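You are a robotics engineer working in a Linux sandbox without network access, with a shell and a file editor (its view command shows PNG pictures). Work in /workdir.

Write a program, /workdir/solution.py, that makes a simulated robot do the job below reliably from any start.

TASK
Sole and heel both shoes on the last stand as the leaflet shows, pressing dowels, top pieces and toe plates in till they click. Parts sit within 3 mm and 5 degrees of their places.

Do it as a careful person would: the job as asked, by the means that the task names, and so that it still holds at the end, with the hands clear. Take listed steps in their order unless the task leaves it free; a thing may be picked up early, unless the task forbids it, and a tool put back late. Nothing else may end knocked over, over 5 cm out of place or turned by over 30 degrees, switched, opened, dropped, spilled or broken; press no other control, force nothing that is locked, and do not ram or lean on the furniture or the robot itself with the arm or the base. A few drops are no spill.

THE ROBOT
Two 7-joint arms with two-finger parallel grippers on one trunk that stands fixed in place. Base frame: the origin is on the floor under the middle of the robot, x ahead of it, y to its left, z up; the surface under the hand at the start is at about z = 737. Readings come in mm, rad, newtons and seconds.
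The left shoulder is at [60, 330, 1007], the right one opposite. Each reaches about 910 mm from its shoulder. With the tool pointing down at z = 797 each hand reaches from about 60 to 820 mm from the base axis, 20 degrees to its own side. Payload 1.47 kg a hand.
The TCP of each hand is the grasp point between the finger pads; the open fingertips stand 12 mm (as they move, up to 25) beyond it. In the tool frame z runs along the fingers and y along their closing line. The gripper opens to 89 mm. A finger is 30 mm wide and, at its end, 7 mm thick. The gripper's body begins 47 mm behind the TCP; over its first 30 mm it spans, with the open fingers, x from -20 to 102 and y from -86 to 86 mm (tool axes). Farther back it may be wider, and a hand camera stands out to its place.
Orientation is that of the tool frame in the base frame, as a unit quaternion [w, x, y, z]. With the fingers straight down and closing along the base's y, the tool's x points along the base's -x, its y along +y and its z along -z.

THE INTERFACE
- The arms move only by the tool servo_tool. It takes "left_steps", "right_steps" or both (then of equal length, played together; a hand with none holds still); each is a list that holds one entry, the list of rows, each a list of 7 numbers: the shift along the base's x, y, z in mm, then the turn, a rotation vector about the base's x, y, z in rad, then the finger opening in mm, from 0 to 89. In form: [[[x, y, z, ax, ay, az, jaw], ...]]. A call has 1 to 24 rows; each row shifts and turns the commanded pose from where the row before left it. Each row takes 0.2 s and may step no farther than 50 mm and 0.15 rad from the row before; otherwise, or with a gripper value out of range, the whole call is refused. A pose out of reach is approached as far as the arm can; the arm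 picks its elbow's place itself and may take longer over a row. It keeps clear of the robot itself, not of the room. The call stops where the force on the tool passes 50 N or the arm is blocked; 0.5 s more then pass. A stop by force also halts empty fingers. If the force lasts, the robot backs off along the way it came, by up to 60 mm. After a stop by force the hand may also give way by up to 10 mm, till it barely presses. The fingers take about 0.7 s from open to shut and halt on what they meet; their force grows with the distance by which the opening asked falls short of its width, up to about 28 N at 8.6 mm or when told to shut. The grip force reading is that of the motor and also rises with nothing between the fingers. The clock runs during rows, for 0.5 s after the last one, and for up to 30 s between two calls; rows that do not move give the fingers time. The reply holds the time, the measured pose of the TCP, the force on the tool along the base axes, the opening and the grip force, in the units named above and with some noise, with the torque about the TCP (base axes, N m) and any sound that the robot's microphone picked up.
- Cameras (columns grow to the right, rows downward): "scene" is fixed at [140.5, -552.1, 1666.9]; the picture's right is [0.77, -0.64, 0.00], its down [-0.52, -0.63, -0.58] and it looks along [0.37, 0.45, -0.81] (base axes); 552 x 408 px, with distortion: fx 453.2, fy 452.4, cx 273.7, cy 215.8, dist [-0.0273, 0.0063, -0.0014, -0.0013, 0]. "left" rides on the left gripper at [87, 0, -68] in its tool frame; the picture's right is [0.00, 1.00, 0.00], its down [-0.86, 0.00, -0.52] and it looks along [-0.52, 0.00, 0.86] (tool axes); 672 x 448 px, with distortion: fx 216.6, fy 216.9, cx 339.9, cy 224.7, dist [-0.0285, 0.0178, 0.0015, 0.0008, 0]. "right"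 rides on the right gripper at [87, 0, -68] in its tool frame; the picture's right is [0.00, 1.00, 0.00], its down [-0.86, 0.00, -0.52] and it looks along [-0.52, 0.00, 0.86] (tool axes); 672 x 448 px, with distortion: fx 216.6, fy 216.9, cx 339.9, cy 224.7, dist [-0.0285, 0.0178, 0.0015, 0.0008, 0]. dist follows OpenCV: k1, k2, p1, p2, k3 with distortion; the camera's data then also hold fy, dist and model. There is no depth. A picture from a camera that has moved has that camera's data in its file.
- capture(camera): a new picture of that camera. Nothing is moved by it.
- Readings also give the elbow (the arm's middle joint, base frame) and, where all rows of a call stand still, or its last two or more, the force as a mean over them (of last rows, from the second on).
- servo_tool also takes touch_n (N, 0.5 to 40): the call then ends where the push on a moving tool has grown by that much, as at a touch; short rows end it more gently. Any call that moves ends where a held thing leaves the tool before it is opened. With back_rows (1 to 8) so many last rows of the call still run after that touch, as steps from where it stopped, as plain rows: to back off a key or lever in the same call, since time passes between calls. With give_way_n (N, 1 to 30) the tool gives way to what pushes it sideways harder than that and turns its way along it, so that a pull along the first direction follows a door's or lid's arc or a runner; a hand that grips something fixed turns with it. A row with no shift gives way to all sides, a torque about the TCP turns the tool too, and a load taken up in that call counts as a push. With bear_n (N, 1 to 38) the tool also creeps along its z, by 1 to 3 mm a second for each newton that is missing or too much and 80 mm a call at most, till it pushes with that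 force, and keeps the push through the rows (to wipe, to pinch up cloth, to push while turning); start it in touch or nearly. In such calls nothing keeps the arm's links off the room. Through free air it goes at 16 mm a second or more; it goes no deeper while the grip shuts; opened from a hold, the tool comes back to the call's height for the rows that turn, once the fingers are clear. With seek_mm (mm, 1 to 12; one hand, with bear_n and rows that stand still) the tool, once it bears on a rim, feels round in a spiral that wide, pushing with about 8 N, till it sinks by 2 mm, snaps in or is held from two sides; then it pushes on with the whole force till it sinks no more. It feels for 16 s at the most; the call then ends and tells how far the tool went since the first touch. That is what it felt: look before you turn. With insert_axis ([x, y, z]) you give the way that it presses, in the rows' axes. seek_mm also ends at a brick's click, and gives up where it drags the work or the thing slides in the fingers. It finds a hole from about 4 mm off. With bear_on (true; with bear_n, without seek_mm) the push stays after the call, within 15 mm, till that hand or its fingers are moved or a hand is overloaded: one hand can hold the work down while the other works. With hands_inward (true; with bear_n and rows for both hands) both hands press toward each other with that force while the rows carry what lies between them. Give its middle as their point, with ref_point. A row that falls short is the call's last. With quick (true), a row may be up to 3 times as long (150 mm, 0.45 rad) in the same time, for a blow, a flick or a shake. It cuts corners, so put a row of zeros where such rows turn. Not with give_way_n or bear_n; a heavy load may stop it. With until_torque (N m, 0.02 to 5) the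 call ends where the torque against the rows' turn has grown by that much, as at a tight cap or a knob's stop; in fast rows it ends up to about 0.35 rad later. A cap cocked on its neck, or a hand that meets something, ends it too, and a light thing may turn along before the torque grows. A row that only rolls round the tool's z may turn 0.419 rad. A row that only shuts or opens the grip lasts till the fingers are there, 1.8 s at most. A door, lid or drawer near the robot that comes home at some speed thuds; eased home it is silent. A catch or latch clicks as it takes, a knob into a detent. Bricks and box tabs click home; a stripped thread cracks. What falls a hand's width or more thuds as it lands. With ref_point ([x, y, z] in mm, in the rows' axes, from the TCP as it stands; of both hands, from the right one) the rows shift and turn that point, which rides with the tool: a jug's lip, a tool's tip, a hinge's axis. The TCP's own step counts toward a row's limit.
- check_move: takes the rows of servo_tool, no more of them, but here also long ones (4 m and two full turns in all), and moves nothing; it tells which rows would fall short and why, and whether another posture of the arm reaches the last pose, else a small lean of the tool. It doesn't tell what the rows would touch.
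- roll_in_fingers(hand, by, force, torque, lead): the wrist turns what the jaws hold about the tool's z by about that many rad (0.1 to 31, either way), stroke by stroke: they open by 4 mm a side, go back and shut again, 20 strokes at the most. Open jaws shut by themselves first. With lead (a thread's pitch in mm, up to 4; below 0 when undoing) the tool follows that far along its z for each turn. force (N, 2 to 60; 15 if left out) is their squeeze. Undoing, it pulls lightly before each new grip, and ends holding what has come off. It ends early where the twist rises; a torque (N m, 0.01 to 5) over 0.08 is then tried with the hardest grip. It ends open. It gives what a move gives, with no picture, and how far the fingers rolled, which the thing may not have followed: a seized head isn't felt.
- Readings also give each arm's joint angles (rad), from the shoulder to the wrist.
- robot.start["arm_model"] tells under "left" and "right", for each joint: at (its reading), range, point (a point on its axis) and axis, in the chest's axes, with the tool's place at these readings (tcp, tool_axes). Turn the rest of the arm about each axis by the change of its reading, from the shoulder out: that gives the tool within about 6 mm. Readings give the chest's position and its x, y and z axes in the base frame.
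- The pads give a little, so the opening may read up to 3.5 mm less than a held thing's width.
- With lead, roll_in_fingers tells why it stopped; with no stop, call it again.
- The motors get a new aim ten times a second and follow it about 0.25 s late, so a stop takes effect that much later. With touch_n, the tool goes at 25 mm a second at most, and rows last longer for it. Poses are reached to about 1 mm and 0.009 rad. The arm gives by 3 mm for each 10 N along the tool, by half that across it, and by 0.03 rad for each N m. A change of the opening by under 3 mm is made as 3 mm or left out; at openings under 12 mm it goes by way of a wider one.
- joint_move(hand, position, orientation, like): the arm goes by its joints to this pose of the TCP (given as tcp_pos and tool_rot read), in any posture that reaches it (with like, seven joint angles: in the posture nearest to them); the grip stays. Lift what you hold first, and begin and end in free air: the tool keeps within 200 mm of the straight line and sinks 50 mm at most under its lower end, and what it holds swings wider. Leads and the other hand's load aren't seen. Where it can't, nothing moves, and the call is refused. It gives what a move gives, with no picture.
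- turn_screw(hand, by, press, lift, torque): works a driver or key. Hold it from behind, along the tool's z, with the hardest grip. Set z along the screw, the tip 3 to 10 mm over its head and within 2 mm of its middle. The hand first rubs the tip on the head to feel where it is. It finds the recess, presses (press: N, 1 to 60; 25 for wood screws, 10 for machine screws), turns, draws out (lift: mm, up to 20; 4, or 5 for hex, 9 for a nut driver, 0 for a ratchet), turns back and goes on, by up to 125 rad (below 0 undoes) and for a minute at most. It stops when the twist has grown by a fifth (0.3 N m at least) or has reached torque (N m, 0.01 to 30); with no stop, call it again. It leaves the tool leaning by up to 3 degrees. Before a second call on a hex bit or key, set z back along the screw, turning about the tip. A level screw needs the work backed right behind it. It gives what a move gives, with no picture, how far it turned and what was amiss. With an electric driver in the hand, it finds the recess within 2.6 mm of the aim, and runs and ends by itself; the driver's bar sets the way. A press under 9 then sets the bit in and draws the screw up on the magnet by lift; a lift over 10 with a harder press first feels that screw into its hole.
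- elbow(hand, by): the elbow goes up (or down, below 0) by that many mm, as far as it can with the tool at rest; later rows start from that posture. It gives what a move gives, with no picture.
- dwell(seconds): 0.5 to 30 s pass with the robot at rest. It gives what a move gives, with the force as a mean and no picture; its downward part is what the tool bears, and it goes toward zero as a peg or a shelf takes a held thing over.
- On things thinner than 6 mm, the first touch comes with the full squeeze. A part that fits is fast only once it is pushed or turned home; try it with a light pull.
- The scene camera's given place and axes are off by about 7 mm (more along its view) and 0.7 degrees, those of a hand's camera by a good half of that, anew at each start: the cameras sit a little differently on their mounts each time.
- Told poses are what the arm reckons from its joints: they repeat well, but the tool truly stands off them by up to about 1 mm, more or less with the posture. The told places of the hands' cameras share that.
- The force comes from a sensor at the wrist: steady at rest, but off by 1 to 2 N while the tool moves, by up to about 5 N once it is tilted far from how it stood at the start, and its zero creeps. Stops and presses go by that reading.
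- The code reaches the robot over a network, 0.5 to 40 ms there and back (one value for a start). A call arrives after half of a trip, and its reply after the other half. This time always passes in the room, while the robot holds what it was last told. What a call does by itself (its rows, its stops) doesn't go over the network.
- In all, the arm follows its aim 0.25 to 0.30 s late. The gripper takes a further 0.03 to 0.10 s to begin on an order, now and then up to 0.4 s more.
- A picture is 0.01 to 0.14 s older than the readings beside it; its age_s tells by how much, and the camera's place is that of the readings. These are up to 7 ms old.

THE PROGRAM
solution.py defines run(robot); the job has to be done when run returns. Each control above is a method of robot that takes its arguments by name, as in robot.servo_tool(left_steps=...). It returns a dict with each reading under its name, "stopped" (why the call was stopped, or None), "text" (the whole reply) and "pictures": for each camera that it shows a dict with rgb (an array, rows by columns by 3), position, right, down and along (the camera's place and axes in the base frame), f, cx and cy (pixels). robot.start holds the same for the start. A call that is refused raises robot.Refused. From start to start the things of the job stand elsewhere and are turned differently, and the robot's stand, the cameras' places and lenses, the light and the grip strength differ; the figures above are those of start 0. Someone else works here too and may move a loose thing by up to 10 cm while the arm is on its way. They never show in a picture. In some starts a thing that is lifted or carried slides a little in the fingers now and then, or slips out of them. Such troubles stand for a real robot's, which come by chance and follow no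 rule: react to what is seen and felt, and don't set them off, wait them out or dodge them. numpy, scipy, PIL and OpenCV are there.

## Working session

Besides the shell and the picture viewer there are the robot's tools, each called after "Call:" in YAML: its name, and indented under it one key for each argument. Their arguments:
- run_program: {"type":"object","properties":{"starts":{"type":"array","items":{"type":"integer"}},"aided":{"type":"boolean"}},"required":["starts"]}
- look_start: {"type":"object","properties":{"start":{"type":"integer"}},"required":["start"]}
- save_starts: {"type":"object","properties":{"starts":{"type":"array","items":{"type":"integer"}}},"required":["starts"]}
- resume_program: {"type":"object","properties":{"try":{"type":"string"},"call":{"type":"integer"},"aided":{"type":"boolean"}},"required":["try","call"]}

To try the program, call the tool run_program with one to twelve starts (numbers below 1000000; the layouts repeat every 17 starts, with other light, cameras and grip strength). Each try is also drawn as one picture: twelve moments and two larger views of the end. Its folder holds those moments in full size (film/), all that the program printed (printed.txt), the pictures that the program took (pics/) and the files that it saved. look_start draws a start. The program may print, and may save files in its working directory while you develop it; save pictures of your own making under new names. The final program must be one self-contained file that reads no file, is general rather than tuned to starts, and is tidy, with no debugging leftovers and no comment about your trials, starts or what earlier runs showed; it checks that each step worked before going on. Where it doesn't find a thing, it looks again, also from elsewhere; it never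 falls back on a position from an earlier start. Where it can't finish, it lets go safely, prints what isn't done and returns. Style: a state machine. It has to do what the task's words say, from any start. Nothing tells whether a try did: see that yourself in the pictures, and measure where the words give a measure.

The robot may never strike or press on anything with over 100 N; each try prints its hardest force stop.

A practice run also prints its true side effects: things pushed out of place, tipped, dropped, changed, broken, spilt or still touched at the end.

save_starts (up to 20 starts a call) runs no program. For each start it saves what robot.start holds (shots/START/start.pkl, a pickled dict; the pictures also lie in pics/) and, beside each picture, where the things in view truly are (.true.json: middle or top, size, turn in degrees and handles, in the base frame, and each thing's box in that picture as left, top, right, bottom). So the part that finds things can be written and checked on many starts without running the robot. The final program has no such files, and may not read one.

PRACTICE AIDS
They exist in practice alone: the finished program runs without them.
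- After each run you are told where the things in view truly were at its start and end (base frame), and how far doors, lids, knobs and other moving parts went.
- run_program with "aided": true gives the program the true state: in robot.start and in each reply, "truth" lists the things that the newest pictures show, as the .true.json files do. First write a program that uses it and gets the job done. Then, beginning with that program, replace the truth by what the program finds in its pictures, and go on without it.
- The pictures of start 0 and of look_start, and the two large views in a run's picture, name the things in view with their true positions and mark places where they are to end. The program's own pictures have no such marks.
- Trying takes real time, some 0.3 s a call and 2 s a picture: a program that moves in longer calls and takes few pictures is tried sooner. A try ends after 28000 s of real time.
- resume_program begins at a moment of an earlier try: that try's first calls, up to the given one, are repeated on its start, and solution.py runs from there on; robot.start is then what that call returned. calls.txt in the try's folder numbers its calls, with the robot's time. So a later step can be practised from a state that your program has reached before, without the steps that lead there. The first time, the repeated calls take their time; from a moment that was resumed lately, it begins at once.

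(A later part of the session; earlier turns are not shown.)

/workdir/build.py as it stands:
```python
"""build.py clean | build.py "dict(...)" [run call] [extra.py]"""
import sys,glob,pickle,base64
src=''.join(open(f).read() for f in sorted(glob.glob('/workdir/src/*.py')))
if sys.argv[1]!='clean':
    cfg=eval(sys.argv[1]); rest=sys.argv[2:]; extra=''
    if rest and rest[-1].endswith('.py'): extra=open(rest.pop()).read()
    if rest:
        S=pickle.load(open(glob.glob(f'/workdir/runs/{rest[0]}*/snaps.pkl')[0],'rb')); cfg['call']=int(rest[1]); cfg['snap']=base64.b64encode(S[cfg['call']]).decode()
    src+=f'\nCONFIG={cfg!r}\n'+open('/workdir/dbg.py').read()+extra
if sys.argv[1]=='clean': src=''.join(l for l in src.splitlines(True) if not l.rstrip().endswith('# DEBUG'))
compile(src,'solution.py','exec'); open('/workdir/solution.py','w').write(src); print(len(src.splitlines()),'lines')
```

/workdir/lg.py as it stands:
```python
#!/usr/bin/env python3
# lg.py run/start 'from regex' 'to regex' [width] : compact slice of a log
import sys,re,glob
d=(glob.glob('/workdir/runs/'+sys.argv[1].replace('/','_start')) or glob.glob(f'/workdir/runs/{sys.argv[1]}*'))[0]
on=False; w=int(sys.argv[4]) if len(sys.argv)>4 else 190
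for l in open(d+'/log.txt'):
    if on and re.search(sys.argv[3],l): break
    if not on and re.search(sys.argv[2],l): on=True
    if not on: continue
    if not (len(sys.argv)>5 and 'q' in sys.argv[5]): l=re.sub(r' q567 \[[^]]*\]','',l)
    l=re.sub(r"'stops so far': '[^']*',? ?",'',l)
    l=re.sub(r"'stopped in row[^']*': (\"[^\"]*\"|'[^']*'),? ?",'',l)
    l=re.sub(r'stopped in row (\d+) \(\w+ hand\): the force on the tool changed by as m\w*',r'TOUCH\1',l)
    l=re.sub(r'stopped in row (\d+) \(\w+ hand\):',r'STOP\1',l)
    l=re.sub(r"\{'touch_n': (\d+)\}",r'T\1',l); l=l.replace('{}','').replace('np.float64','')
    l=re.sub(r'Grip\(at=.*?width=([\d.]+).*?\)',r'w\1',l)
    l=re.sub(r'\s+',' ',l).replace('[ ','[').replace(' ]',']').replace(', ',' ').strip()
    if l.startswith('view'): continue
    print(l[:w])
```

Call:
run_program:
  starts: [9]

```text
start 9: the program ran to its end; ended at 115 s after 56 calls; force stops 0; side effects: none; picture: runs/027_start9/film.png
truly, at the start (base frame, mm): steel shank middle [457.0, -362.0, 762.0], turned -7.0 degrees; cork filler middle [532.0, -308.0, 762.0], turned -7.0 degrees; leather sole middle [553.0, -122.0, 770.0], turned -7.0 degrees; dark heel lift middle [440.0, -209.0, 763.0], turned -7.0 degrees; pale heel lift middle [638.0, -234.0, 763.0], turned -7.0 degrees; dark heel lift middle [539.0, -221.0, 763.0], turned -7.0 degrees; steel shank middle [675.0, 456.0, 762.0], turned -23.0 degrees; cork filler middle [712.0, 372.0, 762.0], turned -23.0 degrees; leather sole middle [637.0, 201.0, 770.0], turned -23.0 degrees; dark heel lift middle [583.0, 332.0, 763.0], turned -23.0 degrees; pale heel lift middle [767.0, 254.0, 763.0], turned -23.0 degrees; dark heel lift middle [675.0, 293.0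, 763.0], turned -23.0 degrees; heel dowel middle [549.0, -372.0, 771.0], turned -7.0 degrees; heel dowel middle [594.0, -377.0, 771.0], turned -7.0 degrees; rubber top piece middle [429.0, -296.0, 765.0], turned -7.0 degrees; toe plate middle [546.0, -466.0, 750.0], turned -5.0 degrees
truly, at the end (base frame, mm): steel shank middle [555.0, -16.0, 871.0], turned -4.0 degrees; cork filler middle [532.0, -308.0, 762.0], turned -7.0 degrees; leather sole middle [553.0, -122.0, 770.0], turned -7.0 degrees; dark heel lift middle [440.0, -209.0, 763.0], turned -7.0 degrees; pale heel lift middle [638.0, -234.0, 763.0], turned -7.0 degrees; dark heel lift middle [539.0, -221.0, 763.0], turned -7.0 degrees; steel shank middle [675.0, 456.0, 762.0], turned -23.0 degrees; cork filler middle [712.0, 372.0, 762.0], turned -23.0 degrees; leather sole middle [637.0, 201.0, 770.0], turned -23.0 degrees; dark heel lift middle [583.0, 332.0, 763.0], turned -23.0 degrees; pale heel lift middle [767.0, 254.0, 763.0], turned -23.0 degrees; dark heel lift middle [675.0, 293.0, 763.0], turned -23.0 degrees; heel dowel middle [549.0, -372.0, 771.0], turned -7.0 degrees; heel dowel middle [594.0, -377.0, 771.0], turned -7.0 degrees; rubber top piece middle [429.0, -296.0, 765.0], turned -7.0 degrees; toe plate middle [546.0, -466.0, 750.0], turned -5.0 degrees
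```

```bash
cd /workdir && python3 build.py "dict()"
```

```text
1847 lines
```

Call:
run_program:
  starts: [4,8,9,10,11,12,13,14,15,16]

```text
start 4: the program ran to its end; ended at 1513 s after 738 calls; force stops 3, the hardest at 54 N; side effects: none; picture: runs/028_start4/film.png
truly, at the start (base frame, mm): steel shank middle [409.0, -442.0, 750.0], turned -7.0 degrees; cork filler middle [484.0, -387.0, 750.0], turned -7.0 degrees; leather sole middle [503.0, -201.0, 758.0], turned -7.0 degrees; dark heel lift middle [391.0, -289.0, 751.0], turned -7.0 degrees; pale heel lift middle [590.0, -312.0, 751.0], turned -7.0 degrees; dark heel lift middle [490.0, -301.0, 751.0], turned -7.0 degrees; steel shank middle [511.0, 400.0, 750.0], turned -18.0 degrees; cork filler middle [556.0, 320.0, 750.0], turned -18.0 degrees; leather sole middle [497.0, 142.0, 758.0], turned -18.0 degrees; dark heel lift middle [431.0, 268.0, 751.0], turned -18.0 degrees; pale heel lift middle [621.0, 208.0, 751.0], turned -18.0 degrees; dark heel lift middle [526.0, 238.0, 751.0], turned -18.0 degrees; heel dowel middle [501.0, -451.0, 759.0], turned -7.0 degrees; heel dowel middle [546.0, -456.0, 759.0], turned -7.0 degrees; rubber top piece middle [381.0, -376.0, 752.0], turned -7.0 degrees; toe plate middle [423.0, -528.0, 738.0], turned -116.0 degrees
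truly, at the end (base frame, mm): leather sole middle [506.0, -85.0, 864.0], turned 1.0 degrees; dark heel lift middle [418.0, -88.0, 874.0], turned 1.0 degrees; pale heel lift middle [418.0, -88.0, 868.0], turned 2.0 degrees; dark heel lift middle [418.0, -88.0, 862.0], turned 2.0 degrees; leather sole middle [503.0, 34.0, 864.0], turned 2.0 degrees; dark heel lift middle [415.0, 32.0, 874.0], turned 2.0 degrees; pale heel lift middle [415.0, 32.0, 868.0], turned 1.0 degrees; dark heel lift middle [415.0, 32.0, 862.0], turned 1.0 degrees; rubber top piece middle [418.0, -88.0, 882.0], turned 1.0 degrees; toe plate middle [614.0, -86.0, 870.0], turned 2.0 degrees; rubber top piece middle [415.0, 32.0, 882.0], turned 2.0 degrees; toe plate middle [611.0, 42.0, 870.0], turned 0.0 degrees; parts board middle [491.0, -309.0, 746.0], turned -97.0 degrees; parts board middle [530.0, 245.0, 746.0], turned -108.0 degrees; wax tin middle [386.0, -644.0, 743.0], turned -88.0 degrees

start 8: the program ran to its end; ended at 1189 s after 640 calls; force stops 1, the hardest at 50 N; side effects: none; picture: runs/028_start8/film.png
truly, at the start (base frame, mm): steel shank middle [563.0, -386.0, 759.0], turned -2.0 degrees; cork filler middle [633.0, -326.0, 759.0], turned -2.0 degrees; leather sole middle [637.0, -139.0, 767.0], turned -2.0 degrees; dark heel lift middle [533.0, -235.0, 760.0], turned -2.0 degrees; pale heel lift middle [732.0, -242.0, 760.0], turned -2.0 degrees; dark heel lift middle [632.0, -239.0, 760.0], turned -2.0 degrees; steel shank middle [473.0, 486.0, 759.0], turned 15.0 degrees; cork filler middle [555.0, 443.0, 759.0], turned 15.0 degrees; leather sole middle [792.0, 203.0, 745.0], turned 77.0 degrees; dark heel lift middle [478.0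, 332.0, 760.0], turned 15.0 degrees; pale heel lift middle [671.0, 384.0, 760.0], turned 15.0 degrees; dark heel lift middle [574.0, 358.0, 760.0], turned 15.0 degrees; heel dowel middle [656.0, -388.0, 768.0], turned -2.0 degrees; heel dowel middle [701.0, -389.0, 768.0], turned -2.0 degrees; rubber top piece middle [529.0, -323.0, 762.0], turned -2.0 degrees; toe plate middle [769.0, -348.0, 756.0], turned -140.0 degrees
truly, at the end (base frame, mm): leather sole middle [613.0, 18.0, 873.0], turned 5.0 degrees; dark heel lift middle [526.0, 10.0, 871.0], turned 5.0 degrees; pale heel lift middle [526.0, 10.0, 877.0], turned 6.0 degrees; dark heel lift middle [525.0, 10.0, 883.0], turned 6.0 degrees; leather sole middle [601.0, 137.0, 873.0], turned 5.0 degrees; pale heel lift middle [514.0, 129.0, 877.0], turned 6.0 degrees; dark heel lift middle [514.0, 129.0, 871.0], turned 6.0 degrees; rubber top piece middle [525.0, 10.0, 891.0], turned 5.0 degrees; toe plate middle [709.0, 152.0, 880.0], turned -6.0 degrees; rubber top piece middle [514.0, 129.0, 891.0], turned 5.0 degrees; toe plate middle [721.0, 25.0, 880.0], turned 4.0 degrees; parts board middle [527.0, 390.0, 756.0], turned -80.0 degrees; wax tin middle [531.0, -547.0, 753.0], turned -85.0 degrees; parts board middle [633.0, -246.0, 756.0], turned -92.0 degrees; cream jar middle [579.0, -623.0, 763.0], turned -85.0 degrees

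start 9: the program ran to its end; ended at 999 s after 523 calls; force stops 1, the hardest at 65 N; side effects: none; picture: runs/028_start9/film.png
truly, at the start (base frame, mm): steel shank middle [457.0, -362.0, 762.0], turned -7.0 degrees; cork filler middle [532.0, -308.0, 762.0], turned -7.0 degrees; leather sole middle [553.0, -122.0, 770.0], turned -7.0 degrees; dark heel lift middle [440.0, -209.0, 763.0], turned -7.0 degrees; pale heel lift middle [638.0, -234.0, 763.0], turned -7.0 degrees; dark heel lift middle [539.0, -221.0, 763.0], turned -7.0 degrees; steel shank middle [675.0, 456.0, 762.0], turned -23.0 degrees; cork filler middle [712.0, 372.0, 762.0], turned -23.0 degrees; leather sole middle [637.0, 201.0, 770.0], turned -23.0 degrees; dark heel lift middle [583.0, 332.0, 763.0], turned -23.0 degrees; pale heel lift middle [767.0, 254.0, 763.0], turned -23.0 degrees; dark heel lift middle [675.0, 293.0, 763.0], turned -23.0 degrees; heel dowel middle [549.0, -372.0, 771.0], turned -7.0 degrees; heel dowel middle [594.0, -377.0, 771.0], turned -7.0 degrees; rubber top piece middle [429.0, -296.0, 765.0], turned -7.0 degrees; toe plate middle [546.0, -466.0, 750.0], turned -5.0 degrees
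truly, at the end (base frame, mm): leather sole middle [570.0, -17.0, 876.0], turned -5.0 degrees; dark heel lift middle [483.0, -10.0, 886.0], turned -5.0 degrees; pale heel lift middle [483.0, -10.0, 880.0], turned -5.0 degrees; dark heel lift middle [483.0, -10.0, 874.0], turned -5.0 degrees; leather sole middle [580.0, 103.0, 876.0], turned -5.0 degrees; dark heel lift middle [492.0, 111.0, 886.0], turned -4.0 degrees; pale heel lift middle [491.0, 110.0, 880.0], turned -5.0 degrees; dark heel lift middle [492.0, 110.0, 874.0], turned -5.0 degrees; rubber top piece middle [483.0, -10.0, 894.0], turned -5.0 degrees; toe plate middle [678.0, -29.0, 882.0], turned -4.0 degrees; rubber top piece middle [492.0, 110.0, 895.0], turned -3.0 degrees; toe plate middle [689.0, 98.0, 882.0], turned -5.0 degrees; parts board middle [539.0, -229.0, 759.0], turned -97.0 degrees; wax tin middle [391.0, -559.0, 756.0], turned -95.0 degrees; cream jar middle [425.0, -642.0, 766.0], turned -95.0 degrees; parts board middle [680.0, 300.0, 759.0], turned -113.0 degrees

start 10: the program ran to its end; ended at 1117 s after 609 calls; force stops 0; side effects: none; picture: runs/028_start10/film.png
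truly, at the start (base frame, mm): steel shank middle [585.0, -346.0, 768.0], turned 6.0 degrees; cork filler middle [646.0, -276.0, 768.0], turned 6.0 degrees; leather sole middle [625.0, -90.0, 776.0], turned 6.0 degrees; dark heel lift middle [534.0, -200.0, 769.0], turned 6.0 degrees; pale heel lift middle [733.0, -180.0, 769.0], turned 6.0 degrees; dark heel lift middle [634.0, -190.0, 769.0], turned 6.0 degrees; steel shank middle [531.0, 525.0, 768.0], turned 14.0 degrees; cork filler middle [612.0, 480.0, 768.0], turned 14.0 degrees; leather sole middle [656.0, 298.0, 776.0], turned 14.0 degrees; dark heel lift middle [533.0, 371.0, 769.0], turned 14.0 degrees; pale heel lift middle [727.0, 420.0, 769.0], turned 14.0 degrees; dark heel lift middle [630.0, 395.0, 769.0], turned 14.0 degrees; heel dowel middle [677.0, -335.0, 777.0], turned 6.0 degrees; heel dowel middle [722.0, -330.0, 777.0], turned 6.0 degrees; rubber top piece middle [543.0, -288.0, 771.0], turned 6.0 degrees; toe plate middle [633.0, -398.0, 756.0], turned -17.0 degrees
truly, at the end (base frame, mm): leather sole middle [634.0, 26.0, 883.0], turned 3.0 degrees; dark heel lift middle [546.0, 21.0, 893.0], turned 3.0 degrees; pale heel lift middle [546.0, 21.0, 887.0], turned 3.0 degrees; dark heel lift middle [546.0, 21.0, 881.0], turned 3.0 degrees; leather sole middle [624.0, 148.0, 883.0], turned 5.0 degrees; dark heel lift middle [536.0, 141.0, 881.0], turned 4.0 degrees; pale heel lift middle [536.0, 141.0, 887.0], turned 4.0 degrees; dark heel lift middle [536.0, 141.0, 893.0], turned 5.0 degrees; rubber top piece middle [546.0, 21.0, 900.0], turned 4.0 degrees; toe plate middle [698.0, 28.0, 898.0], turned -77.0 degrees; rubber top piece middle [536.0, 141.0, 900.0], turned 5.0 degrees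; toe plate middle [766.0, 191.0, 756.0], turned -47.0 degrees; wax tin middle [546.0, -536.0, 762.0], turned -85.0 degrees; parts board middle [629.0, 403.0, 765.0], turned -76.0 degrees; parts board middle [636.0, -198.0, 765.0], turned -84.0 degrees

start 11: the program ran to its end; ended at 727 s after 349 calls; force stops 0; side effects: none; picture: runs/028_start11/film.png
truly, at the start (base frame, mm): steel shank middle [347.0, -461.0, 756.0], turned -2.0 degrees; cork filler middle [416.0, -400.0, 756.0], turned -2.0 degrees; leather sole middle [419.0, -213.0, 764.0], turned -2.0 degrees; dark heel lift middle [315.0, -310.0, 757.0], turned -2.0 degrees; pale heel lift middle [515.0, -316.0, 757.0], turned -2.0 degrees; dark heel lift middle [415.0, -313.0, 757.0], turned -2.0 degrees; steel shank middle [537.0, 383.0, 756.0], turned -11.0 degrees; cork filler middle [591.0, 309.0, 756.0], turned -11.0 degrees; leather sole middle [553.0, 126.0, 764.0], turned -11.0 degrees; dark heel lift middle [473.0, 243.0, 757.0], turned -11.0 degrees; pale heel lift middle [669.0, 205.0, 757.0], turned -11.0 degrees; dark heel lift middle [571.0, 224.0, 757.0], turned -11.0 degrees; heel dowel middle [439.0, -462.0, 765.0], turned -2.0 degrees; heel dowel middle [484.0, -463.0, 765.0], turned -2.0 degrees; rubber top piece middle [312.0, -398.0, 758.0], turned -2.0 degrees; toe plate middle [580.0, -249.0, 744.0], turned 140.0 degrees
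truly, at the end (base frame, mm): steel shank middle [423.0, -92.0, 865.0], turned -3.0 degrees; cork filler middle [499.0, -96.0, 873.0], turned -4.0 degrees; leather sole middle [419.0, -213.0, 764.0], turned -2.0 degrees; dark heel lift middle [315.0, -310.0, 757.0], turned -2.0 degrees; pale heel lift middle [515.0, -316.0, 757.0], turned -2.0 degrees; dark heel lift middle [415.0, -313.0, 757.0], turned -2.0 degrees; steel shank middle [430.0, 28.0, 865.0], turned -4.0 degrees; leather sole middle [553.0, 125.0, 764.0], turned -11.0 degrees; dark heel lift middle [473.0, 243.0, 757.0], turned -11.0 degrees; dark heel lift middle [571.0, 224.0, 757.0], turned -11.0 degrees; heel dowel middle [326.0, -158.0, 740.0], turned 89.0 degrees; heel dowel middle [368.0, -89.0, 867.0], turned -3.0 degrees; rubber top piece middle [312.0, -398.0, 758.0], turned -2.0 degrees; toe plate middle [580.0, -249.0, 744.0], turned 140.0 degrees; heel dowel middle [344.0, 33.0, 867.0], turned -44.0 degrees; heel dowel middle [337.0, -87.0, 867.0], turned -75.0 degrees

start 12: the program ran to its end; ended at 1000 s after 521 calls; force stops 3, the hardest at 59 N; side effects: none; picture: runs/028_start12/film.png
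truly, at the start (base frame, mm): steel shank middle [358.0, -574.0, 759.0], turned -2.0 degrees; cork filler middle [428.0, -514.0, 759.0], turned -2.0 degrees; leather sole middle [434.0, -327.0, 767.0], turned -2.0 degrees; dark heel lift middle [328.0, -423.0, 760.0], turned -2.0 degrees; pale heel lift middle [528.0, -431.0, 760.0], turned -2.0 degrees; dark heel lift middle [428.0, -427.0, 760.0], turned -2.0 degrees; steel shank middle [474.0, 323.0, 759.0], turned -6.0 degrees; cork filler middle [534.0, 253.0, 759.0], turned -6.0 degrees; leather sole middle [512.0, 68.0, 767.0], turned -6.0 degrees; dark heel lift middle [422.0, 178.0, 760.0], turned -6.0 degrees; pale heel lift middle [621.0, 157.0, 760.0], turned -6.0 degrees; dark heel lift middle [521.0, 168.0, 760.0], turned -6.0 degrees; heel dowel middle [451.0, -576.0, 768.0], turned -2.0 degrees; heel dowel middle [496.0, -578.0, 768.0], turned -2.0 degrees; rubber top piece middle [325.0, -511.0, 762.0], turned -2.0 degrees; toe plate middle [474.0, -635.0, 747.0], turned -30.0 degrees
truly, at the end (base frame, mm): leather sole middle [478.0, -179.0, 873.0], turned -4.0 degrees; dark heel lift middle [391.0, -174.0, 883.0], turned -4.0 degrees; pale heel lift middle [391.0, -173.0, 877.0], turned -4.0 degrees; dark heel lift middle [391.0, -173.0, 871.0], turned -3.0 degrees; leather sole middle [487.0, -59.0, 873.0], turned -4.0 degrees; dark heel lift middle [399.0, -53.0, 883.0], turned -4.0 degrees; pale heel lift middle [399.0, -53.0, 877.0], turned -4.0 degrees; dark heel lift middle [399.0, -54.0, 871.0], turned -4.0 degrees; rubber top piece middle [391.0, -173.0, 891.0], turned -4.0 degrees; toe plate middle [587.0, -190.0, 880.0], turned -2.0 degrees; rubber top piece middle [399.0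, -53.0, 891.0], turned -4.0 degrees; toe plate middle [595.0, -62.0, 880.0], turned -4.0 degrees; parts board middle [429.0, -435.0, 756.0], turned -92.0 degrees; parts board middle [523.0, 175.0, 756.0], turned -96.0 degrees; leaflet middle [722.0, -445.0, 872.0], turned -100.0 degrees

start 13: the program ran to its end; ended at 1051 s after 555 calls; force stops 1, the hardest at 57 N; side effects: none; picture: runs/028_start13/film.png
truly, at the start (base frame, mm): steel shank middle [462.0, -400.0, 768.0], turned 2.0 degrees; cork filler middle [527.0, -334.0, 768.0], turned 2.0 degrees; leather sole middle [517.0, -147.0, 776.0], turned 2.0 degrees; dark heel lift middle [420.0, -251.0, 769.0], turned 2.0 degrees; pale heel lift middle [620.0, -243.0, 769.0], turned 2.0 degrees; dark heel lift middle [520.0, -247.0, 769.0], turned 2.0 degrees; steel shank middle [475.0, 431.0, 768.0], turned -1.0 degrees; cork filler middle [542.0, 367.0, 768.0], turned -1.0 degrees; leather sole middle [536.0, 180.0, 776.0], turned -1.0 degrees; dark heel lift middle [436.0, 282.0, 769.0], turned -1.0 degrees; pale heel lift middle [636.0, 278.0, 769.0], turned -1.0 degrees; dark heel lift middle [536.0, 280.0, 769.0], turned -1.0 degrees; heel dowel middle [554.0, -394.0, 777.0], turned 2.0 degrees; heel dowel middle [599.0, -392.0, 777.0], turned 2.0 degrees; rubber top piece middle [423.0, -339.0, 770.0], turned 2.0 degrees; toe plate middle [567.0, -466.0, 756.0], turned 97.0 degrees
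truly, at the end (base frame, mm): leather sole middle [535.0, -42.0, 882.0], turned 1.0 degrees; dark heel lift middle [446.0, -43.0, 892.0], turned 1.0 degrees; pale heel lift middle [446.0, -43.0, 886.0], turned 1.0 degrees; dark heel lift middle [446.0, -43.0, 880.0], turned 1.0 degrees; leather sole middle [533.0, 78.0, 882.0], turned 1.0 degrees; dark heel lift middle [445.0, 77.0, 892.0], turned 1.0 degrees; pale heel lift middle [445.0, 77.0, 886.0], turned 0.0 degrees; dark heel lift middle [445.0, 77.0, 880.0], turned 1.0 degrees; rubber top piece middle [446.0, -43.0, 900.0], turned 1.0 degrees; toe plate middle [643.0, -45.0, 888.0], turned 1.0 degrees; rubber top piece middle [445.0, 77.0, 900.0], turned 0.0 degrees; toe plate middle [595.0, 81.0, 900.0], turned -134.0 degrees; parts board middle [521.0, -255.0, 764.0], turned -88.0 degrees; parts board middle [538.0, 288.0, 764.0], turned -91.0 degrees; wax tin middle [404.0, -598.0, 761.0], turned -89.0 degrees; cream jar middle [445.0, -678.0, 772.0], turned -89.0 degrees

start 14: the program ran to its end; ended at 1005 s after 532 calls; force stops 0; side effects: none; picture: runs/028_start14/film.png
truly, at the start (base frame, mm): steel shank middle [493.0, -388.0, 751.0], turned -6.0 degrees; cork filler middle [567.0, -333.0, 751.0], turned -6.0 degrees; leather sole middle [502.0, -145.0, 754.0], turned -2.0 degrees; dark heel lift middle [473.0, -235.0, 752.0], turned -6.0 degrees; pale heel lift middle [672.0, -257.0, 752.0], turned -6.0 degrees; dark heel lift middle [573.0, -246.0, 752.0], turned -6.0 degrees; steel shank middle [550.0, 473.0, 751.0], turned -8.0 degrees; cork filler middle [607.0, 401.0, 751.0], turned -8.0 degrees; leather sole middle [578.0, 216.0, 759.0], turned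 -8.0 degrees; dark heel lift middle [492.0, 330.0, 752.0], turned -8.0 degrees; pale heel lift middle [690.0, 301.0, 752.0], turned -8.0 degrees; dark heel lift middle [591.0, 315.0, 752.0], turned -8.0 degrees; heel dowel middle [585.0, -396.0, 760.0], turned -6.0 degrees; heel dowel middle [630.0, -401.0, 760.0], turned -6.0 degrees; rubber top piece middle [464.0, -323.0, 753.0], turned -6.0 degrees; toe plate middle [557.0, -454.0, 739.0], turned -11.0 degrees
truly, at the end (base frame, mm): leather sole middle [582.0, -19.0, 865.0], turned -6.0 degrees; leather sole middle [594.0, 100.0, 865.0], turned -6.0 degrees; dark heel lift middle [506.0, 109.0, 875.0], turned -6.0 degrees; pale heel lift middle [506.0, 109.0, 869.0], turned -6.0 degrees; dark heel lift middle [506.0, 109.0, 863.0], turned -5.0 degrees; rubber top piece middle [506.0, 109.0, 883.0], turned -7.0 degrees; toe plate middle [780.0, 85.0, 739.0], turned 130.0 degrees; parts board middle [573.0, -254.0, 748.0], turned -96.0 degrees; wax tin middle [392.0, -558.0, 745.0], turned -96.0 degrees; parts board middle [594.0, 323.0, 748.0], turned -98.0 degrees; cream jar middle [424.0, -641.0, 755.0], turned -96.0 degrees; dauber middle [368.0, -691.0, 770.0], turned -96.0 degrees

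start 15: the program ran to its end; ended at 971 s after 502 calls; force stops 2, the hardest at 64 N; side effects: none; picture: runs/028_start15/film.png
truly, at the start (base frame, mm): steel shank middle [401.0, -321.0, 766.0], turned 0.0 degrees; cork filler middle [469.0, -258.0, 766.0], turned 0.0 degrees; leather sole middle [468.0, -71.0, 774.0], turned 0.0 degrees; dark heel lift middle [366.0, -170.0, 767.0], turned 0.0 degrees; pale heel lift middle [566.0, -172.0, 767.0], turned 0.0 degrees; dark heel lift middle [466.0, -171.0, 767.0], turned 0.0 degrees; steel shank middle [458.0, 524.0, 766.0], turned 0.0 degrees; cork filler middle [526.0, 461.0, 766.0], turned 0.0 degrees; leather sole middle [525.0, 274.0, 774.0], turned 0.0 degrees; dark heel lift middle [423.0, 374.0, 767.0], turned 0.0 degrees; pale heel lift middle [623.0, 375.0, 767.0], turned 0.0 degrees; dark heel lift middle [523.0, 374.0, 767.0], turned 0.0 degrees; heel dowel middle [494.0, -319.0, 775.0], turned 0.0 degrees; heel dowel middle [539.0, -320.0, 775.0], turned 0.0 degrees; rubber top piece middle [366.0, -258.0, 768.0], turned 0.0 degrees; toe plate middle [286.0, -101.0, 754.0], turned -155.0 degrees
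truly, at the end (base frame, mm): leather sole middle [478.0, 35.0, 880.0], turned 0.0 degrees; dark heel lift middle [391.0, 156.0, 890.0], turned -1.0 degrees; pale heel lift middle [390.0, 36.0, 884.0], turned 0.0 degrees; dark heel lift middle [390.0, 36.0, 890.0], turned -1.0 degrees; leather sole middle [479.0, 155.0, 880.0], turned 0.0 degrees; dark heel lift middle [390.0, 155.0, 878.0], turned 0.0 degrees; pale heel lift middle [391.0, 155.0, 884.0], turned -1.0 degrees; dark heel lift middle [390.0, 35.0, 878.0], turned 0.0 degrees; rubber top piece middle [389.0, 36.0, 898.0], turned -1.0 degrees; toe plate middle [586.0, 30.0, 886.0], turned -1.0 degrees; rubber top piece middle [390.0, 156.0, 898.0], turned -1.0 degrees; toe plate middle [587.0, 158.0, 886.0], turned -1.0 degrees; parts board middle [524.0, 382.0, 762.0], turned -90.0 degrees; parts board middle [467.0, -179.0, 762.0], turned -90.0 degrees; wax tin middle [338.0, -519.0, 759.0], turned -90.0 degrees; cream jar middle [378.0, -599.0, 770.0], turned -90.0 degrees

start 16: the program ran to its end; ended at 1017 s after 543 calls; force stops 0; side effects: none; picture: runs/028_start16/film.png
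truly, at the start (base frame, mm): steel shank middle [377.0, -506.0, 760.0], turned -1.0 degrees; cork filler middle [446.0, -445.0, 760.0], turned -1.0 degrees; leather sole middle [448.0, -258.0, 769.0], turned -1.0 degrees; dark heel lift middle [345.0, -356.0, 762.0], turned -1.0 degrees; pale heel lift middle [545.0, -361.0, 762.0], turned -1.0 degrees; dark heel lift middle [445.0, -358.0, 762.0], turned -1.0 degrees; steel shank middle [484.0, 384.0, 760.0], turned -12.0 degrees; cork filler middle [537.0, 309.0, 760.0], turned -12.0 degrees; leather sole middle [628.0, -34.0, 746.0], turned -16.0 degrees; dark heel lift middle [419.0, 245.0, 762.0], turned -12.0 degrees; pale heel lift middle [615.0, 205.0, 762.0], turned -12.0 degrees; dark heel lift middle [517.0, 225.0, 762.0], turned -12.0 degrees; heel dowel middle [470.0, -507.0, 770.0], turned -1.0 degrees; heel dowel middle [515.0, -508.0, 770.0], turned -1.0 degrees; rubber top piece middle [343.0, -444.0, 763.0], turned -1.0 degrees; toe plate middle [329.0, -582.0, 749.0], turned -113.0 degrees
truly, at the end (base frame, mm): leather sole middle [448.0, -142.0, 875.0], turned -1.0 degrees; dark heel lift middle [360.0, -141.0, 885.0], turned 0.0 degrees; pale heel lift middle [360.0, -141.0, 879.0], turned 0.0 degrees; dark heel lift middle [360.0, -141.0, 873.0], turned -1.0 degrees; leather sole middle [449.0, -23.0, 875.0], turned -1.0 degrees; dark heel lift middle [361.0, -21.0, 885.0], turned -1.0 degrees; pale heel lift middle [361.0, -21.0, 879.0], turned -1.0 degrees; dark heel lift middle [361.0, -22.0, 873.0], turned -1.0 degrees; rubber top piece middle [359.0, -141.0, 892.0], turned 0.0 degrees; toe plate middle [557.0, -20.0, 881.0], turned 0.0 degrees; rubber top piece middle [361.0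, -21.0, 892.0], turned -1.0 degrees; toe plate middle [556.0, -148.0, 881.0], turned 0.0 degrees; parts board middle [446.0, -366.0, 757.0], turned -91.0 degrees; parts board middle [519.0, 232.0, 757.0], turned -102.0 degrees; leaflet middle [721.0, -409.0, 873.0], turned -91.0 degrees
```

```bash
cd /workdir && ./sm.py 028 520
```

```text
# 028_start4 L4 calls 738 pics 168 real 1291 steps 20
  6 dowel L #164: | seek 9.8 | sh 6.0 | before -6.3 | Setback: the dowel does not go home | SEARCHx4 | Setback: the arm was blocked (forearm on something outside); the comma | SEARCHx14 | HOLD l 141 8 (0, 180, 32) | sh 5.8 | before 5.0 | pressed 0 48 2.1 | before 4.7 | pressed 0 42 -120.0 | Setback: the dowel does not go home | SEARCHx18 | seek 9.4 | sh 3.1 | before 5.9 | pressed 1 38 -0.3
  8 sole L #461: | slid [6.1 0.6 -5.2] [0.6 6.3 1.9] | sh 0.7 | seen 0.95 [0.0 -0.7 0.2] [0.0 0.0 -0.0] | before 0.6
  13 pale lift R #570: | slid [0.1 0.2 -2.9] [0.7 0.0 0.3] | sh 0.7 | seen 0.95 [-0.2 0.1 0.6] [-0.1 0. -0.0] | before 0.2
# 028_start8 L8 calls 640 pics 127 real 1166 steps 20
  3 cork filler R #103: | slid [-0.0 2.9 -2.0] [0.0 0.5 -0.5] | sh 3.1 | seen 0.89 [0.7 0.1 1.4] [0.0 0.0 -0.3] | before 0.1
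  8 sole L #216: | HOLD l 92 0 (0, 180, -24) via slide | HOLD l 85 0 (0, 180, -16) via slide | slid [-0.3 -0.2 -2.2] [-0.4 0.0 -0.1] | sh 0.2 | seen 0.94 [0.2 -0.0 -0.1] [0.0 0.1 0.1] | before 0.3
  15 dark lift L #395: | slid [-0.3 -0.0 -3.6] [0.4 0.3 0.1] | sh -0.0 | seen 0.88 [0.1 -0.2 0.0] [-0.0 -0.1 -0.5] | before 0.2
  16 top piece L #418: | THUD | Setback: the held thing left the tool; the commanded pose is now the m | HOLD l 99 54 (0, 0, 8) | Setback: the top piece is not where it was | HOLD l 102 54 (0, 0, 8) | Setback: the top piece is not where it was | SEARCHx3 | sh 1.3 | held push 1 26 -0.8 | seen 0.93 [-0.6 0.3 -0.3] [0.0 -0.0 -0.1] | before 0.3
  17 top piece R #472: | Setback: the grip has missed | SEARCH | HOLD r 110 54 (0, 0, 8) | Setback: the grip has missed | SEARCH | HOLD r 113 54 (0, 180, 0) | sh 1.7 | held push 0 38 -17.3 | seen 0.64 [0.3 0.3 0.7] [-0.0 -0.0 -0.7] | before 1.4 | pressed 1 26 -0.7
  18 toe plate R #532: | HOLD l 130 40 (0, 0, -8) | sh 6.8 | seen 0.94 [0.6 0.3 2.3] [-0.0 -0.0 2.0] | Setback: the toe plate sits askew | sh 2.6 | seen 0.95 [0.4 0.3 2.1] [-0.0 -0.0 -0.8] | before 1.5 | pressed 1 26 0.2
  19 toe plate L #583: | HOLD r 119 21 (0, 180, -8) via set down | SEARCH | sh 7.1 | seen 0.68 [1.3 2.0 1.7] [-0.0 0.0 0.3] | before 1.6 | pressed 1 38 -0.2
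# 028_start9 L9 calls 523 pics 96 real 972 steps 20
  9 sole R #250: | Setback: the grip has missed | SEARCH | HOLD r 94 53 (0, 0, 0) | sh 0.4 | seen 0.87 [-0.5 -1.5 0.2] [-0.0 -0. -1.1] | before 0.5
# 028_start10 L10 calls 609 pics 122 real 1296 steps 18
  0 shank R #0: | Setback: the held thing left the tool; the commanded pose is now the m | SEARCH | sh 4.3 | seen 0.94 [-1.0 0.1 -1.0] [0. 0.0 0.5] | before -0.3
  3 cork filler R #114: | HOLD r 100 52 (0, 0, -8) | Setback: the cork filler sits badly in the fingers | Setback: the cork filler sits badly in the fingers | SEARCH | HOLD r 105 62 (0, 180, -24) | sh 4.7 | seen 0.86 [0.9 0.1 1.5] [-0.0 0.0 0.3] | before -0.4
  11 dark lift L #325: | THUD | Setback: the held thing left the tool; the commanded pose is now the m | SEARCH | sh 0.7 | seen 0.85 [-0.3 -0.6 -0.5] [-0.3 -0.0 0.0] | before 0.3
  16 top piece L #446: | slid [-0.1 2.1 -2.1] [0.9 -0.3 -1.1] | sh 1.3 | held push 0 38 -9.1 | seen 0.93 [-0.4 0.8 0.6] [0.1 0.0 0.3] | before 1.6 | pressed 1 26 -0.0
  17 top piece R #471: | slid [0.3 -2.1 -1.5] [8.0 0.1 1.2] | sh 1.9 | held push 0 38 -20.4 | seen 0.64 [1.3 7.7 3.6] [-0.0 -0.3 -2.2] | before 3.6 | pressed 0 48 3.5 | seen 0.76 [0.6 8.2 1.1] [-0.3 -0.3 -0.1] | before 3.6 | pressed 0 48 3.6 | seen 0.75 [1.4 8.5 1.1] [-0.2 -0.4 0.0] | before 3.6 | pressed 0 48 3.6 | Setback: the top piece does not go home | slid [0.2 -2.2 0.8] [-0.3 -0.2 1.2] | seek 3.2 | sh 2.3 | held push 1 26 -0.4 | seen 0.93 [-0.4 0.2 -0.7] [0.1 -0.2 0.7] | before 0.0
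  18 toe plate R #552: | HOLD r 106 21 (0, 180, 0) via set down | SEARCH | Setback: there is no way to take the toe plate | SEARCH | Setback: there is no way to take the toe plate | SEARCH | Setback: there is no way to take the toe plate | SEARCH | Setback: there is no way to take the toe plate | SEARCH | Setback: there is no way to take the toe plate | SEARCH | Setback: there is no way to take the toe plate | SEARCH | Setback: there is no way to take the toe plate | SEARCH | Setback: there is no way to take the toe pla
# 028_start11 L11 calls 349 pics 81 real 647 steps 7
  4 dowel R #121: | THUD | Setback: the held thing left the tool; the commanded pose is now the m | SEARCH | Setback: the held thing left the tool; the commanded pose is now the m | SEARCH | seek 9.4 | sh 3.3 | before 6.5 | pressed 1 38 -1.5
  7 dowel L #228: | Setback: there is no way to take the dowel | SEARCH | HOLD l 184 8 (0, 180, 32) | Setback: the grip has missed | SEARCH | HOLD r 174 8 (0, 180, 32) | Setback: the grip has missed | SEARCH | HOLD r 173 8 (0, 180, 32) | Setback: the grip has missed | SEARCH | HOLD r 192 8 (0, 0, -56) | Setback: the grip has missed | SEARCH | HOLD r 185 8 (0, 180, 40) | Setback: the grip has missed | SEARCH | HOLD r 175 8 (0, 180, 32) | Setback: the grip has missed | SEARCH | HOLD r 176 8 (0, 180, 32) | Setback: the gr
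# 028_start12 L12 calls 521 pics 96 real 946 steps 20
  13 pale lift R #335: | THUD | Setback: the held thing left the tool; the commanded pose is now the m | SEARCH | sh 1.0 | seen 0.92 [0.1 -0.5 0.7] [0.2 -0.0 -0.6] | before 0.3
# 028_start13 L13 calls 555 pics 108 real 1106 steps 19
  8 sole L #220: | Setback: the grip has missed | SEARCH | sh 0.0 | seen 0.91 [-0.2 0.2 0.0] [0.0 0.0 -0.0] | before 0.6
  19 toe plate L #466: | Setback: the toe plate is not where it was | SEARCH | HOLD l 170 40 (1, 180, 40) via set down | Setback: the arm was blocked; the commanded pose is now the measured o | HOLD l 189 40 (1, 0, -40) via set down | Setback: the arm was blocked (hand on something outside); the commande | HOLD l 170 40 (1, 180, 40) via set down | Setback: the arm was blocked; the commanded pose is now the measured o | HOLD l 189 40 (1, 0, -40) via set down | Setback: the arm was blocked (hand on something outside); the
# 028_start14 L14 calls 532 pics 108 real 1011 steps 19
  16 top piece L #399: | slid [0.0 1.4 -2.] [1.1 -0.4 -1.2] | sh 2.0 | held push 0 38 -8.0 | seen 0.67 [1.1 0.5 2.2] [0.1 -0.1 1.3] | before 3.9 | pressed 0 48 2.8 | seen 0.85 [-0.1 0.0 2.0] [0.2 0.0 -0.2] | before 1.5 | pressed 1 26 -0.3
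  19 toe plate L #493: | Setback: there is no way to take the toe plate | SEARCH | Setback: there is no way to take the toe plate | SEARCH | Setback: there is no way to take the toe plate | SEARCH | Setback: there is no way to take the toe plate | SEARCH | Setback: there is no way to take the toe plate | SEARCH | Setback: there is no way to take the toe plate | SEARCH | Setback: there is no way to take the toe plate | SEARCH | Setback: there is no way to take the toe plate | SEARCH | Setback: there is no way to take the
# 028_start15 L15 calls 502 pics 92 real 934 steps 20
  11 dark lift L #289: | slid [-0.5 0.0 -3.3] [0.3 0.5 -0.2] | sh -0.0 | seen 0.86 [-0.2 -0.0 -0.2] [0.0 0.0 0.3] | before 0.5
  14 dark lift R #347: | slid [0.1 0.1 -2.8] [0.2 -0.2 -0.0] | sh 0.3 | seen 0.86 [-0.2 0.1 0.4] [-0.1 -0.0 0.0] | before 0.0
# 028_start16 L16 calls 543 pics 103 real 934 steps 20
  0 shank R #0: | THUD | Setback: the held thing left the tool; the commanded pose is now the m | SEARCH | slid [-0.4 -0.0 -0.7] [0.2 1.3 0.2] | sh 3.7 | seen 0.96 [-1.2 0.0 -1.1] [0.0 -0.1 0.] | before -0.5
  18 toe plate R #454: | SEARCH | Setback: the arm was blocked (forearm on something outside); the comma | Setback: the arm was blocked (forearm on something outside); the comma | HOLD l 97 21 (0, 0, 0) | sh 7.2 | seen 0.95 [0.1 0.5 2.2] [-0.0 0.0 1.2] | before 1.6 | pressed 1 26 0.2
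  19 toe plate L #489: | HOLD r 107 21 (0, 180, 0) | slid [-0.3 -2.1 -0.9] [4.6 0.0 0.6] | sh 5.4 | seen 0.92 [0.4 -0.5 2.] [-0.0 0.0 -2.7] | Setback: the toe plate sits askew | sh 7.2 | seen 0.91 [0.6 0.4 1.7] [-0.0 0.0 0.2] | before 1.2 | pressed 1 38 -0.0
```

```bash
cd /workdir && ./lg.py 028/8 '== find \[19\]' 'zzzz' 200 | grep -v '^== \(find\|release\|carry\|recover\|start_af\)' | head -80
```

```text
== plan [19] toe plate left call 583 real 1034
#584 t1086 l 24 [-348.5 303.3 109.83] j0 -> [369.6 328.9 1029.4] F [-0.1 -0.9 0.2] o 0.0 g 19.2
#585 t1087 l 1 [0. 0. 0.] j0 -> [370.1 328.8 1029.6] F [0.1 -0.7 0.2] o 0.0 g 19.2
== approach [19] toe plate left call 585 real 1039
plan right cost 119 w20.9 (False 180 -8) pick [769.24 -347.13 785.62] yaw -49.8 tilt 172.0 put [659.89 120.52 915.65] yaw -0.7 tilt 130.5
>>> HOLD r 119 21 (0 180 -8) via set down
#586 t1092 r 21 [324.15 -11.26 -195.24] j34 -> [693.2 -343.4 832.9] F [0.7 0.1 -0.3] o 34.0 g 0.1
fit toe plate v[119] q0.93 s1.00 [770.13 -346.73 764.] yaw -139.9 tilt 0.3 d [-1.04 1.12 -0.49] [-0.24 0.21 -0.11]
#588 t1094 r 7 [73.38 -0.31 -27.97] j34 -> [766.3 -343.7 804.5] F [0.0 0.0 0.3] o 34.0 g 0.2
fit toe plate v[119 120] q0.95 s1.00 [769.62 -346.9 765.74] yaw -140.8 tilt 4.1 d [-0.47 -0.29 1.76] [-3.63 -1.55 -0.83]
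fit toe plate v[119 120] q0.93 s1.00 [769.96 -347.36 764.94] yaw -140.0 tilt 0.0 d [0.3 -0.34 -0.84] [-0.01 0.01 0.74]
== grasp [19] toe plate left call 589 real 1044
#590 t1096 r 6 [1.62 -2.92 -18.62] j34 T5 -> [768.4 -347.0 786.3] F [-0.2 0.5 0.0] o 34.0 g 0.0
#591 t1097 r 3 [-0.22 0.23 -0.15] j34 T5 -> [768.2 -347.0 786.5] F [0.2 0.2 0.0] o 34.0 g 0.1
#592 t1098 r 3 [-0.1 0.23 -0.27] j34 T5 -> [767.6 -346.0 786.3] F [0.4 0.7 0.2] o 34.0 g 0.1
#593 t1099 r 3 [0.26 -0.37 -0.15] j34 T5 -> [768.3 -347.0 785.9] F [-0.1 0.2 -0.4] o 34.0 g 0.1
#594 t1101 r 5 [0. 0. 0.] j9 -> [768.4 -346.9 786.0] F [0.0 0.3 -0.2] o 21.2 g 27.9
#595 t1102 r 4 [0.36 -0.28 29.94] j9 -> [768.3 -346.9 815.6] F [0.0 0.1 -0.4] o 21.2 g 27.6
== set_down [19] toe plate left call 595 real 1049
#596 t1108 r 24 [-80.97 350.66 129.91] j9 -> [687.7 3.4 945.7] F [0.7 -0.3 -0.1] o 21.2 g 27.6
#597 t1110 r 9 [-26.99 116.89 0.] j9 -> [660.8 120.7 945.6] F [0.6 0.3 0.0] o 21.2 g 28.0
#598 t1112 r 4 [-0.28 -0.04 -10.06] j9 T4 -> [660.8 121.1 935.7] F [0.3 0.4 -0.2] o 21.2 g 27.4
#599 t1113 r 3 [-0.28 -0.28 -0.12] j9 T4 -> [660.0 120.3 935.6] F [0.5 0.4 0.1] o 21.2 g 28.0
#600 t1114 r 3 [0.2 0.2 -0.06] j9 T4 -> [660.2 121.1 935.7] F [0.2 0.3 0.1] o 21.2 g 28.0
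#601 t1115 r 3 [0.08 -0.28 -0.12] j9 T4 -> [661.2 120.4 935.6] F [0.2 0.0 -0.2] o 21.2 g 27.7
#602 t1116 r 3 [-0.52 0.14 -0.06] j9 T4 -> [659.8 120.6 935.3] F [0.3 -0.1 0.2] o 21.2 g 28.0
#603 t1120 r 19 [0. 0. -28.] j9 T4 -> [660.4 120.4 913.5] F [0.6 0.2 1.5] o 21.2 g 27.7 TOUCH18
#604 t1123 r 7 [0. 0. 0.] j34 -> [659.5 121.2 914.6] F [-0.8 1.1 3.1] o 34.0 g 0.1
#605 t1124 r 4 [0. 0. 22.] j34 -> [659.8 120.3 935.2] F [-0.2 0.2 0.7] o 34.0 g 0.0
== search [19] toe plate left call 605 real 1087
#606 t1130 r 24 [-248.49 -385.97 80.51] j34 -> [410.3 -266.1 1017.2] F [0.4 -0.2 -0.4] o 34.0 g 0.0
#607 t1131 r 5 [-41.41 -64.33 13.42] j34 -> [368.4 -330.4 1030.6] F [0.4 0.4 0.0] o 34.0 g 0.1
#608 t1132 r elbow {'hand': 'right' 'by': 38.348880150998866} -> [368.7 -330.0 1030.7] F [0.1 0.3 0.0] o 34.0 g 0.0
#609 t1137 l 17 [245.5 -176.73 -77.21] j89 -> [615.4 152.6 951.7] F [0.1 -0.3 0.3] o 88.8 g 0.1
#611 t1139 l 9 [-2.63 -4.39 -0.4] j89 -> [612.5 149.0 951.6] F [0.4 -0.3 0.8] o 88.8 g 0.0
locate toe plate v[121 122] 0.9s [658.86 135.54 894.39] yaw -89.4 tilt 49.0
== plan [19] toe plate left call 612 real 1101
== approach [19] toe plate left call 612 real 1101
plan left cost 77 w40.0 (False 0 -24) pick [659.12 122.07 912.72] yaw -89.2 tilt 155.0 put [703.03 151.28 915.43] yaw 5.3 tilt 156.0
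#613 t1143 l 13 [-8.42 -10.18 30.15] j53 -> [604.4 138.8 981.9] F [0.4 -0.9 0.4] o 52.8 g 0.1
fit toe plate v[123] q0.90 s1.00 [659.35 136.69 893.39] yaw -89.8 tilt 49.0 d [0.45 1.15 -1.] [0.01 0.74 0.44]
#615 t1145 l 7 [56.02 -24.03 -52.07] j53 -> [659.7 115.3 929.6] F [0.0 -1.1 0.5] o 52.8 g 0.0
fit toe plate v[123 124] q0.88 s1.00 [658.37 136.25 894.52] yaw -90.0 tilt 46.8 d [-0.85 -0.51 1.1] [-2.19 -2.25 -2.69]
fit toe plate v[123 124] q0.88 s1.00 [658.37 136.26 894.41] yaw -89.9 tilt 49.0 d [0.01 0.09 -0.08] [-0.01 -0.12 -0.19]
== grasp [19] toe plate left call 616 real 1106
#617 t1147 l 6 [-2.49 7.73 -16.96] j53 T5 -> [657.9 122.6 912.5] F [0.2 -1.1 0.7] o 52.8 g 0.1
#618 t1149 l 5 [0. 0. 0.] j28 -> [657.9 122.6 912.6] F [0.5 -0.9 1.0] o 40.0 g 27.4
#619 t1150 l 4 [0.4 -0.22 29.87] j28 -> [657.6 122.9 942.6] F [0.2 -0.7 0.6] o 40.0 g 27.7
#620 t1154 l 19 [45.73 28.53 -5.17] j28 -> [704.3 151.0 937.2] F [0.5 -0.5 0.7] o 40.0 g 27.6
== align [19] toe plate left call 620 real 1118
fit toe plate v[125] q0.89 s0.75 [708.7 151.2 915.03] yaw 4.9 tilt 0.4 d [-0.15 -0.02 0.04] [0.05 0.01 -0.23]
fit toe plate v[125] q0.92 s0.75 [708.21 151.07 913.53] yaw 4.6 tilt 2.9 d [-0.73 -0.17 -1.51] [-0.23 2.58 -0.54]
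fit sole v[125] q0.78 s0.26 [499.79 128.31 868.1] yaw 5.1 tilt 0.0 d [-0.46 -0.31 -0.14] [-0.01 -0.01 -0.21]
== insert [19] toe plate left call 621 real 1119
#622 t1156 l 5 [-0.85 -0.39 -13.53] j28 T6 -> [703.5 151.0 924.7] F [0.3 -0.5 0.7] o 40.0 g 28.3
#623 t1157 l 3 [-0.26 -0.13 -0.56] j28 T6 -> [703.1 151.1 923.2] F [0.3 -0.5 0.7] o 40.0 g 28.4
#624 t1158 l 3 [-0.02 -0.19 0.34] j28 T6 -> [703.1 150.9 923.4] F [0.4 -0.2 0.7] o 40.0 g 28.1
#625 t1160 l 8 [0. 0. -7.5] j28 T4 -> [702.7 150.3 916.4] F [0.8 0.0 0.3] o 40.0 g 27.9
>>> short toe plate 7.1
#626 t1163 l 7 [0. 0. 0.] j53 -> [702.8 150.3 916.7] F [0.4 -0.3 0.9] o 53.2 g 0.0
#627 t1164 l 4 [0. 0. 22.] j53 -> [702.9 150.7 939.0] F [0.5 -0.3 0.7] o 53.2 g 0.1
== inspect [19] toe plate left call 627 real 1131
#628 t1166 l 6 [-33.36 -13.69 12.31] j89 -> [669.9 136.8 950.9] F [0.4 -0.5 0.4] o 88.8 g 0.1
#630 t1169 l 11 [-7.05 28.55 -4.91] j89 -> [662.1 166.0 946.1] F [0.4 -0.2 0.7] o 88.8 g 0.1
fit toe plate v[126 127] q0.68 s1.00 [709.46 152.42 888.92] yaw 4.9 tilt 0.1 d [1.88 1.36 0.8] [-0.05 -0.03 -0.24]
fit toe plate v[126 127] q0.68 s1.00 [709.46 152.41 888.93] yaw 4.8 tilt 0.1 d [1.88 1.62 0.81] [-0.05 -0.02 14.71]
fit toe plate v[126 127] q0.68 s1.00 [709.47 152.44 888.92] yaw 4.9 tilt 0.1 d [1.94 1.11 0.8] [-0.06 -0.03 -15.18]
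fit sole v[127] q0.96 s0.50 [500.17 129.33 868.09] yaw 4.6 tilt 0.0 d [-0.01 -0.13 -0.1] [0. -0.03 -0.68]
>>> seen 0.68 [1.33 2.09 1.7] [-0.07 0.01 0.3]
== press [19] toe plate left call 631 real 1135
#632 t1171 l 7 [44.74 -15.76 -12.44] j0 -> [707.1 149.9 933.2] F [0.3 -0.3 0.8] o 0.0 g 22.4
#633 t1172 l 5 [0. 0. -4.] j0 -> [706.8 150.2 929.2] F [0.5 -0.3 1.0] o 0.0 g 23.1
#634 t1175 l 10 [0.03 0.03 -19.63] j0 T4 -> [708.1 150.6 917.3] F [0.5 -0.5 1.6] o 0.0 g 22.7 TOUCH8
>>> before 1.6
#635 t1177 l 10 [0. 0. 0.] j0 {'bear_n': 14 'give_way_n': 1} -> [708.4 150.9 917.1] F [-0.4 0.2 13.4] o 0.0 g 22.1
#636 t1180 l 10 [0. 0. 0.] j0 {'bear_n': 26 'give_way_n': 1} -> [708.0 150.6 916.5] F [-0.5 0.2 25.8] o 0.0 g 22.2
#637 t1182 l 10 [0. 0. 0.] j0 {'bear_n': 38 'give_way_n': 1} -> [708.5 151.0 915.5] F [1.3 -0.8 37.1] o 0.0 g 22.3 {'heard': 'snap' }
>>> pressed 1 38 -0.2
#638 t1183 l 2 [0. 0. 36.8] j0 -> [699.8 153.5 917.9] F [0.4 -0.6 0.5] o 0.0 g 22.9
== next_step [19] toe plate left call 638 real 1163
```

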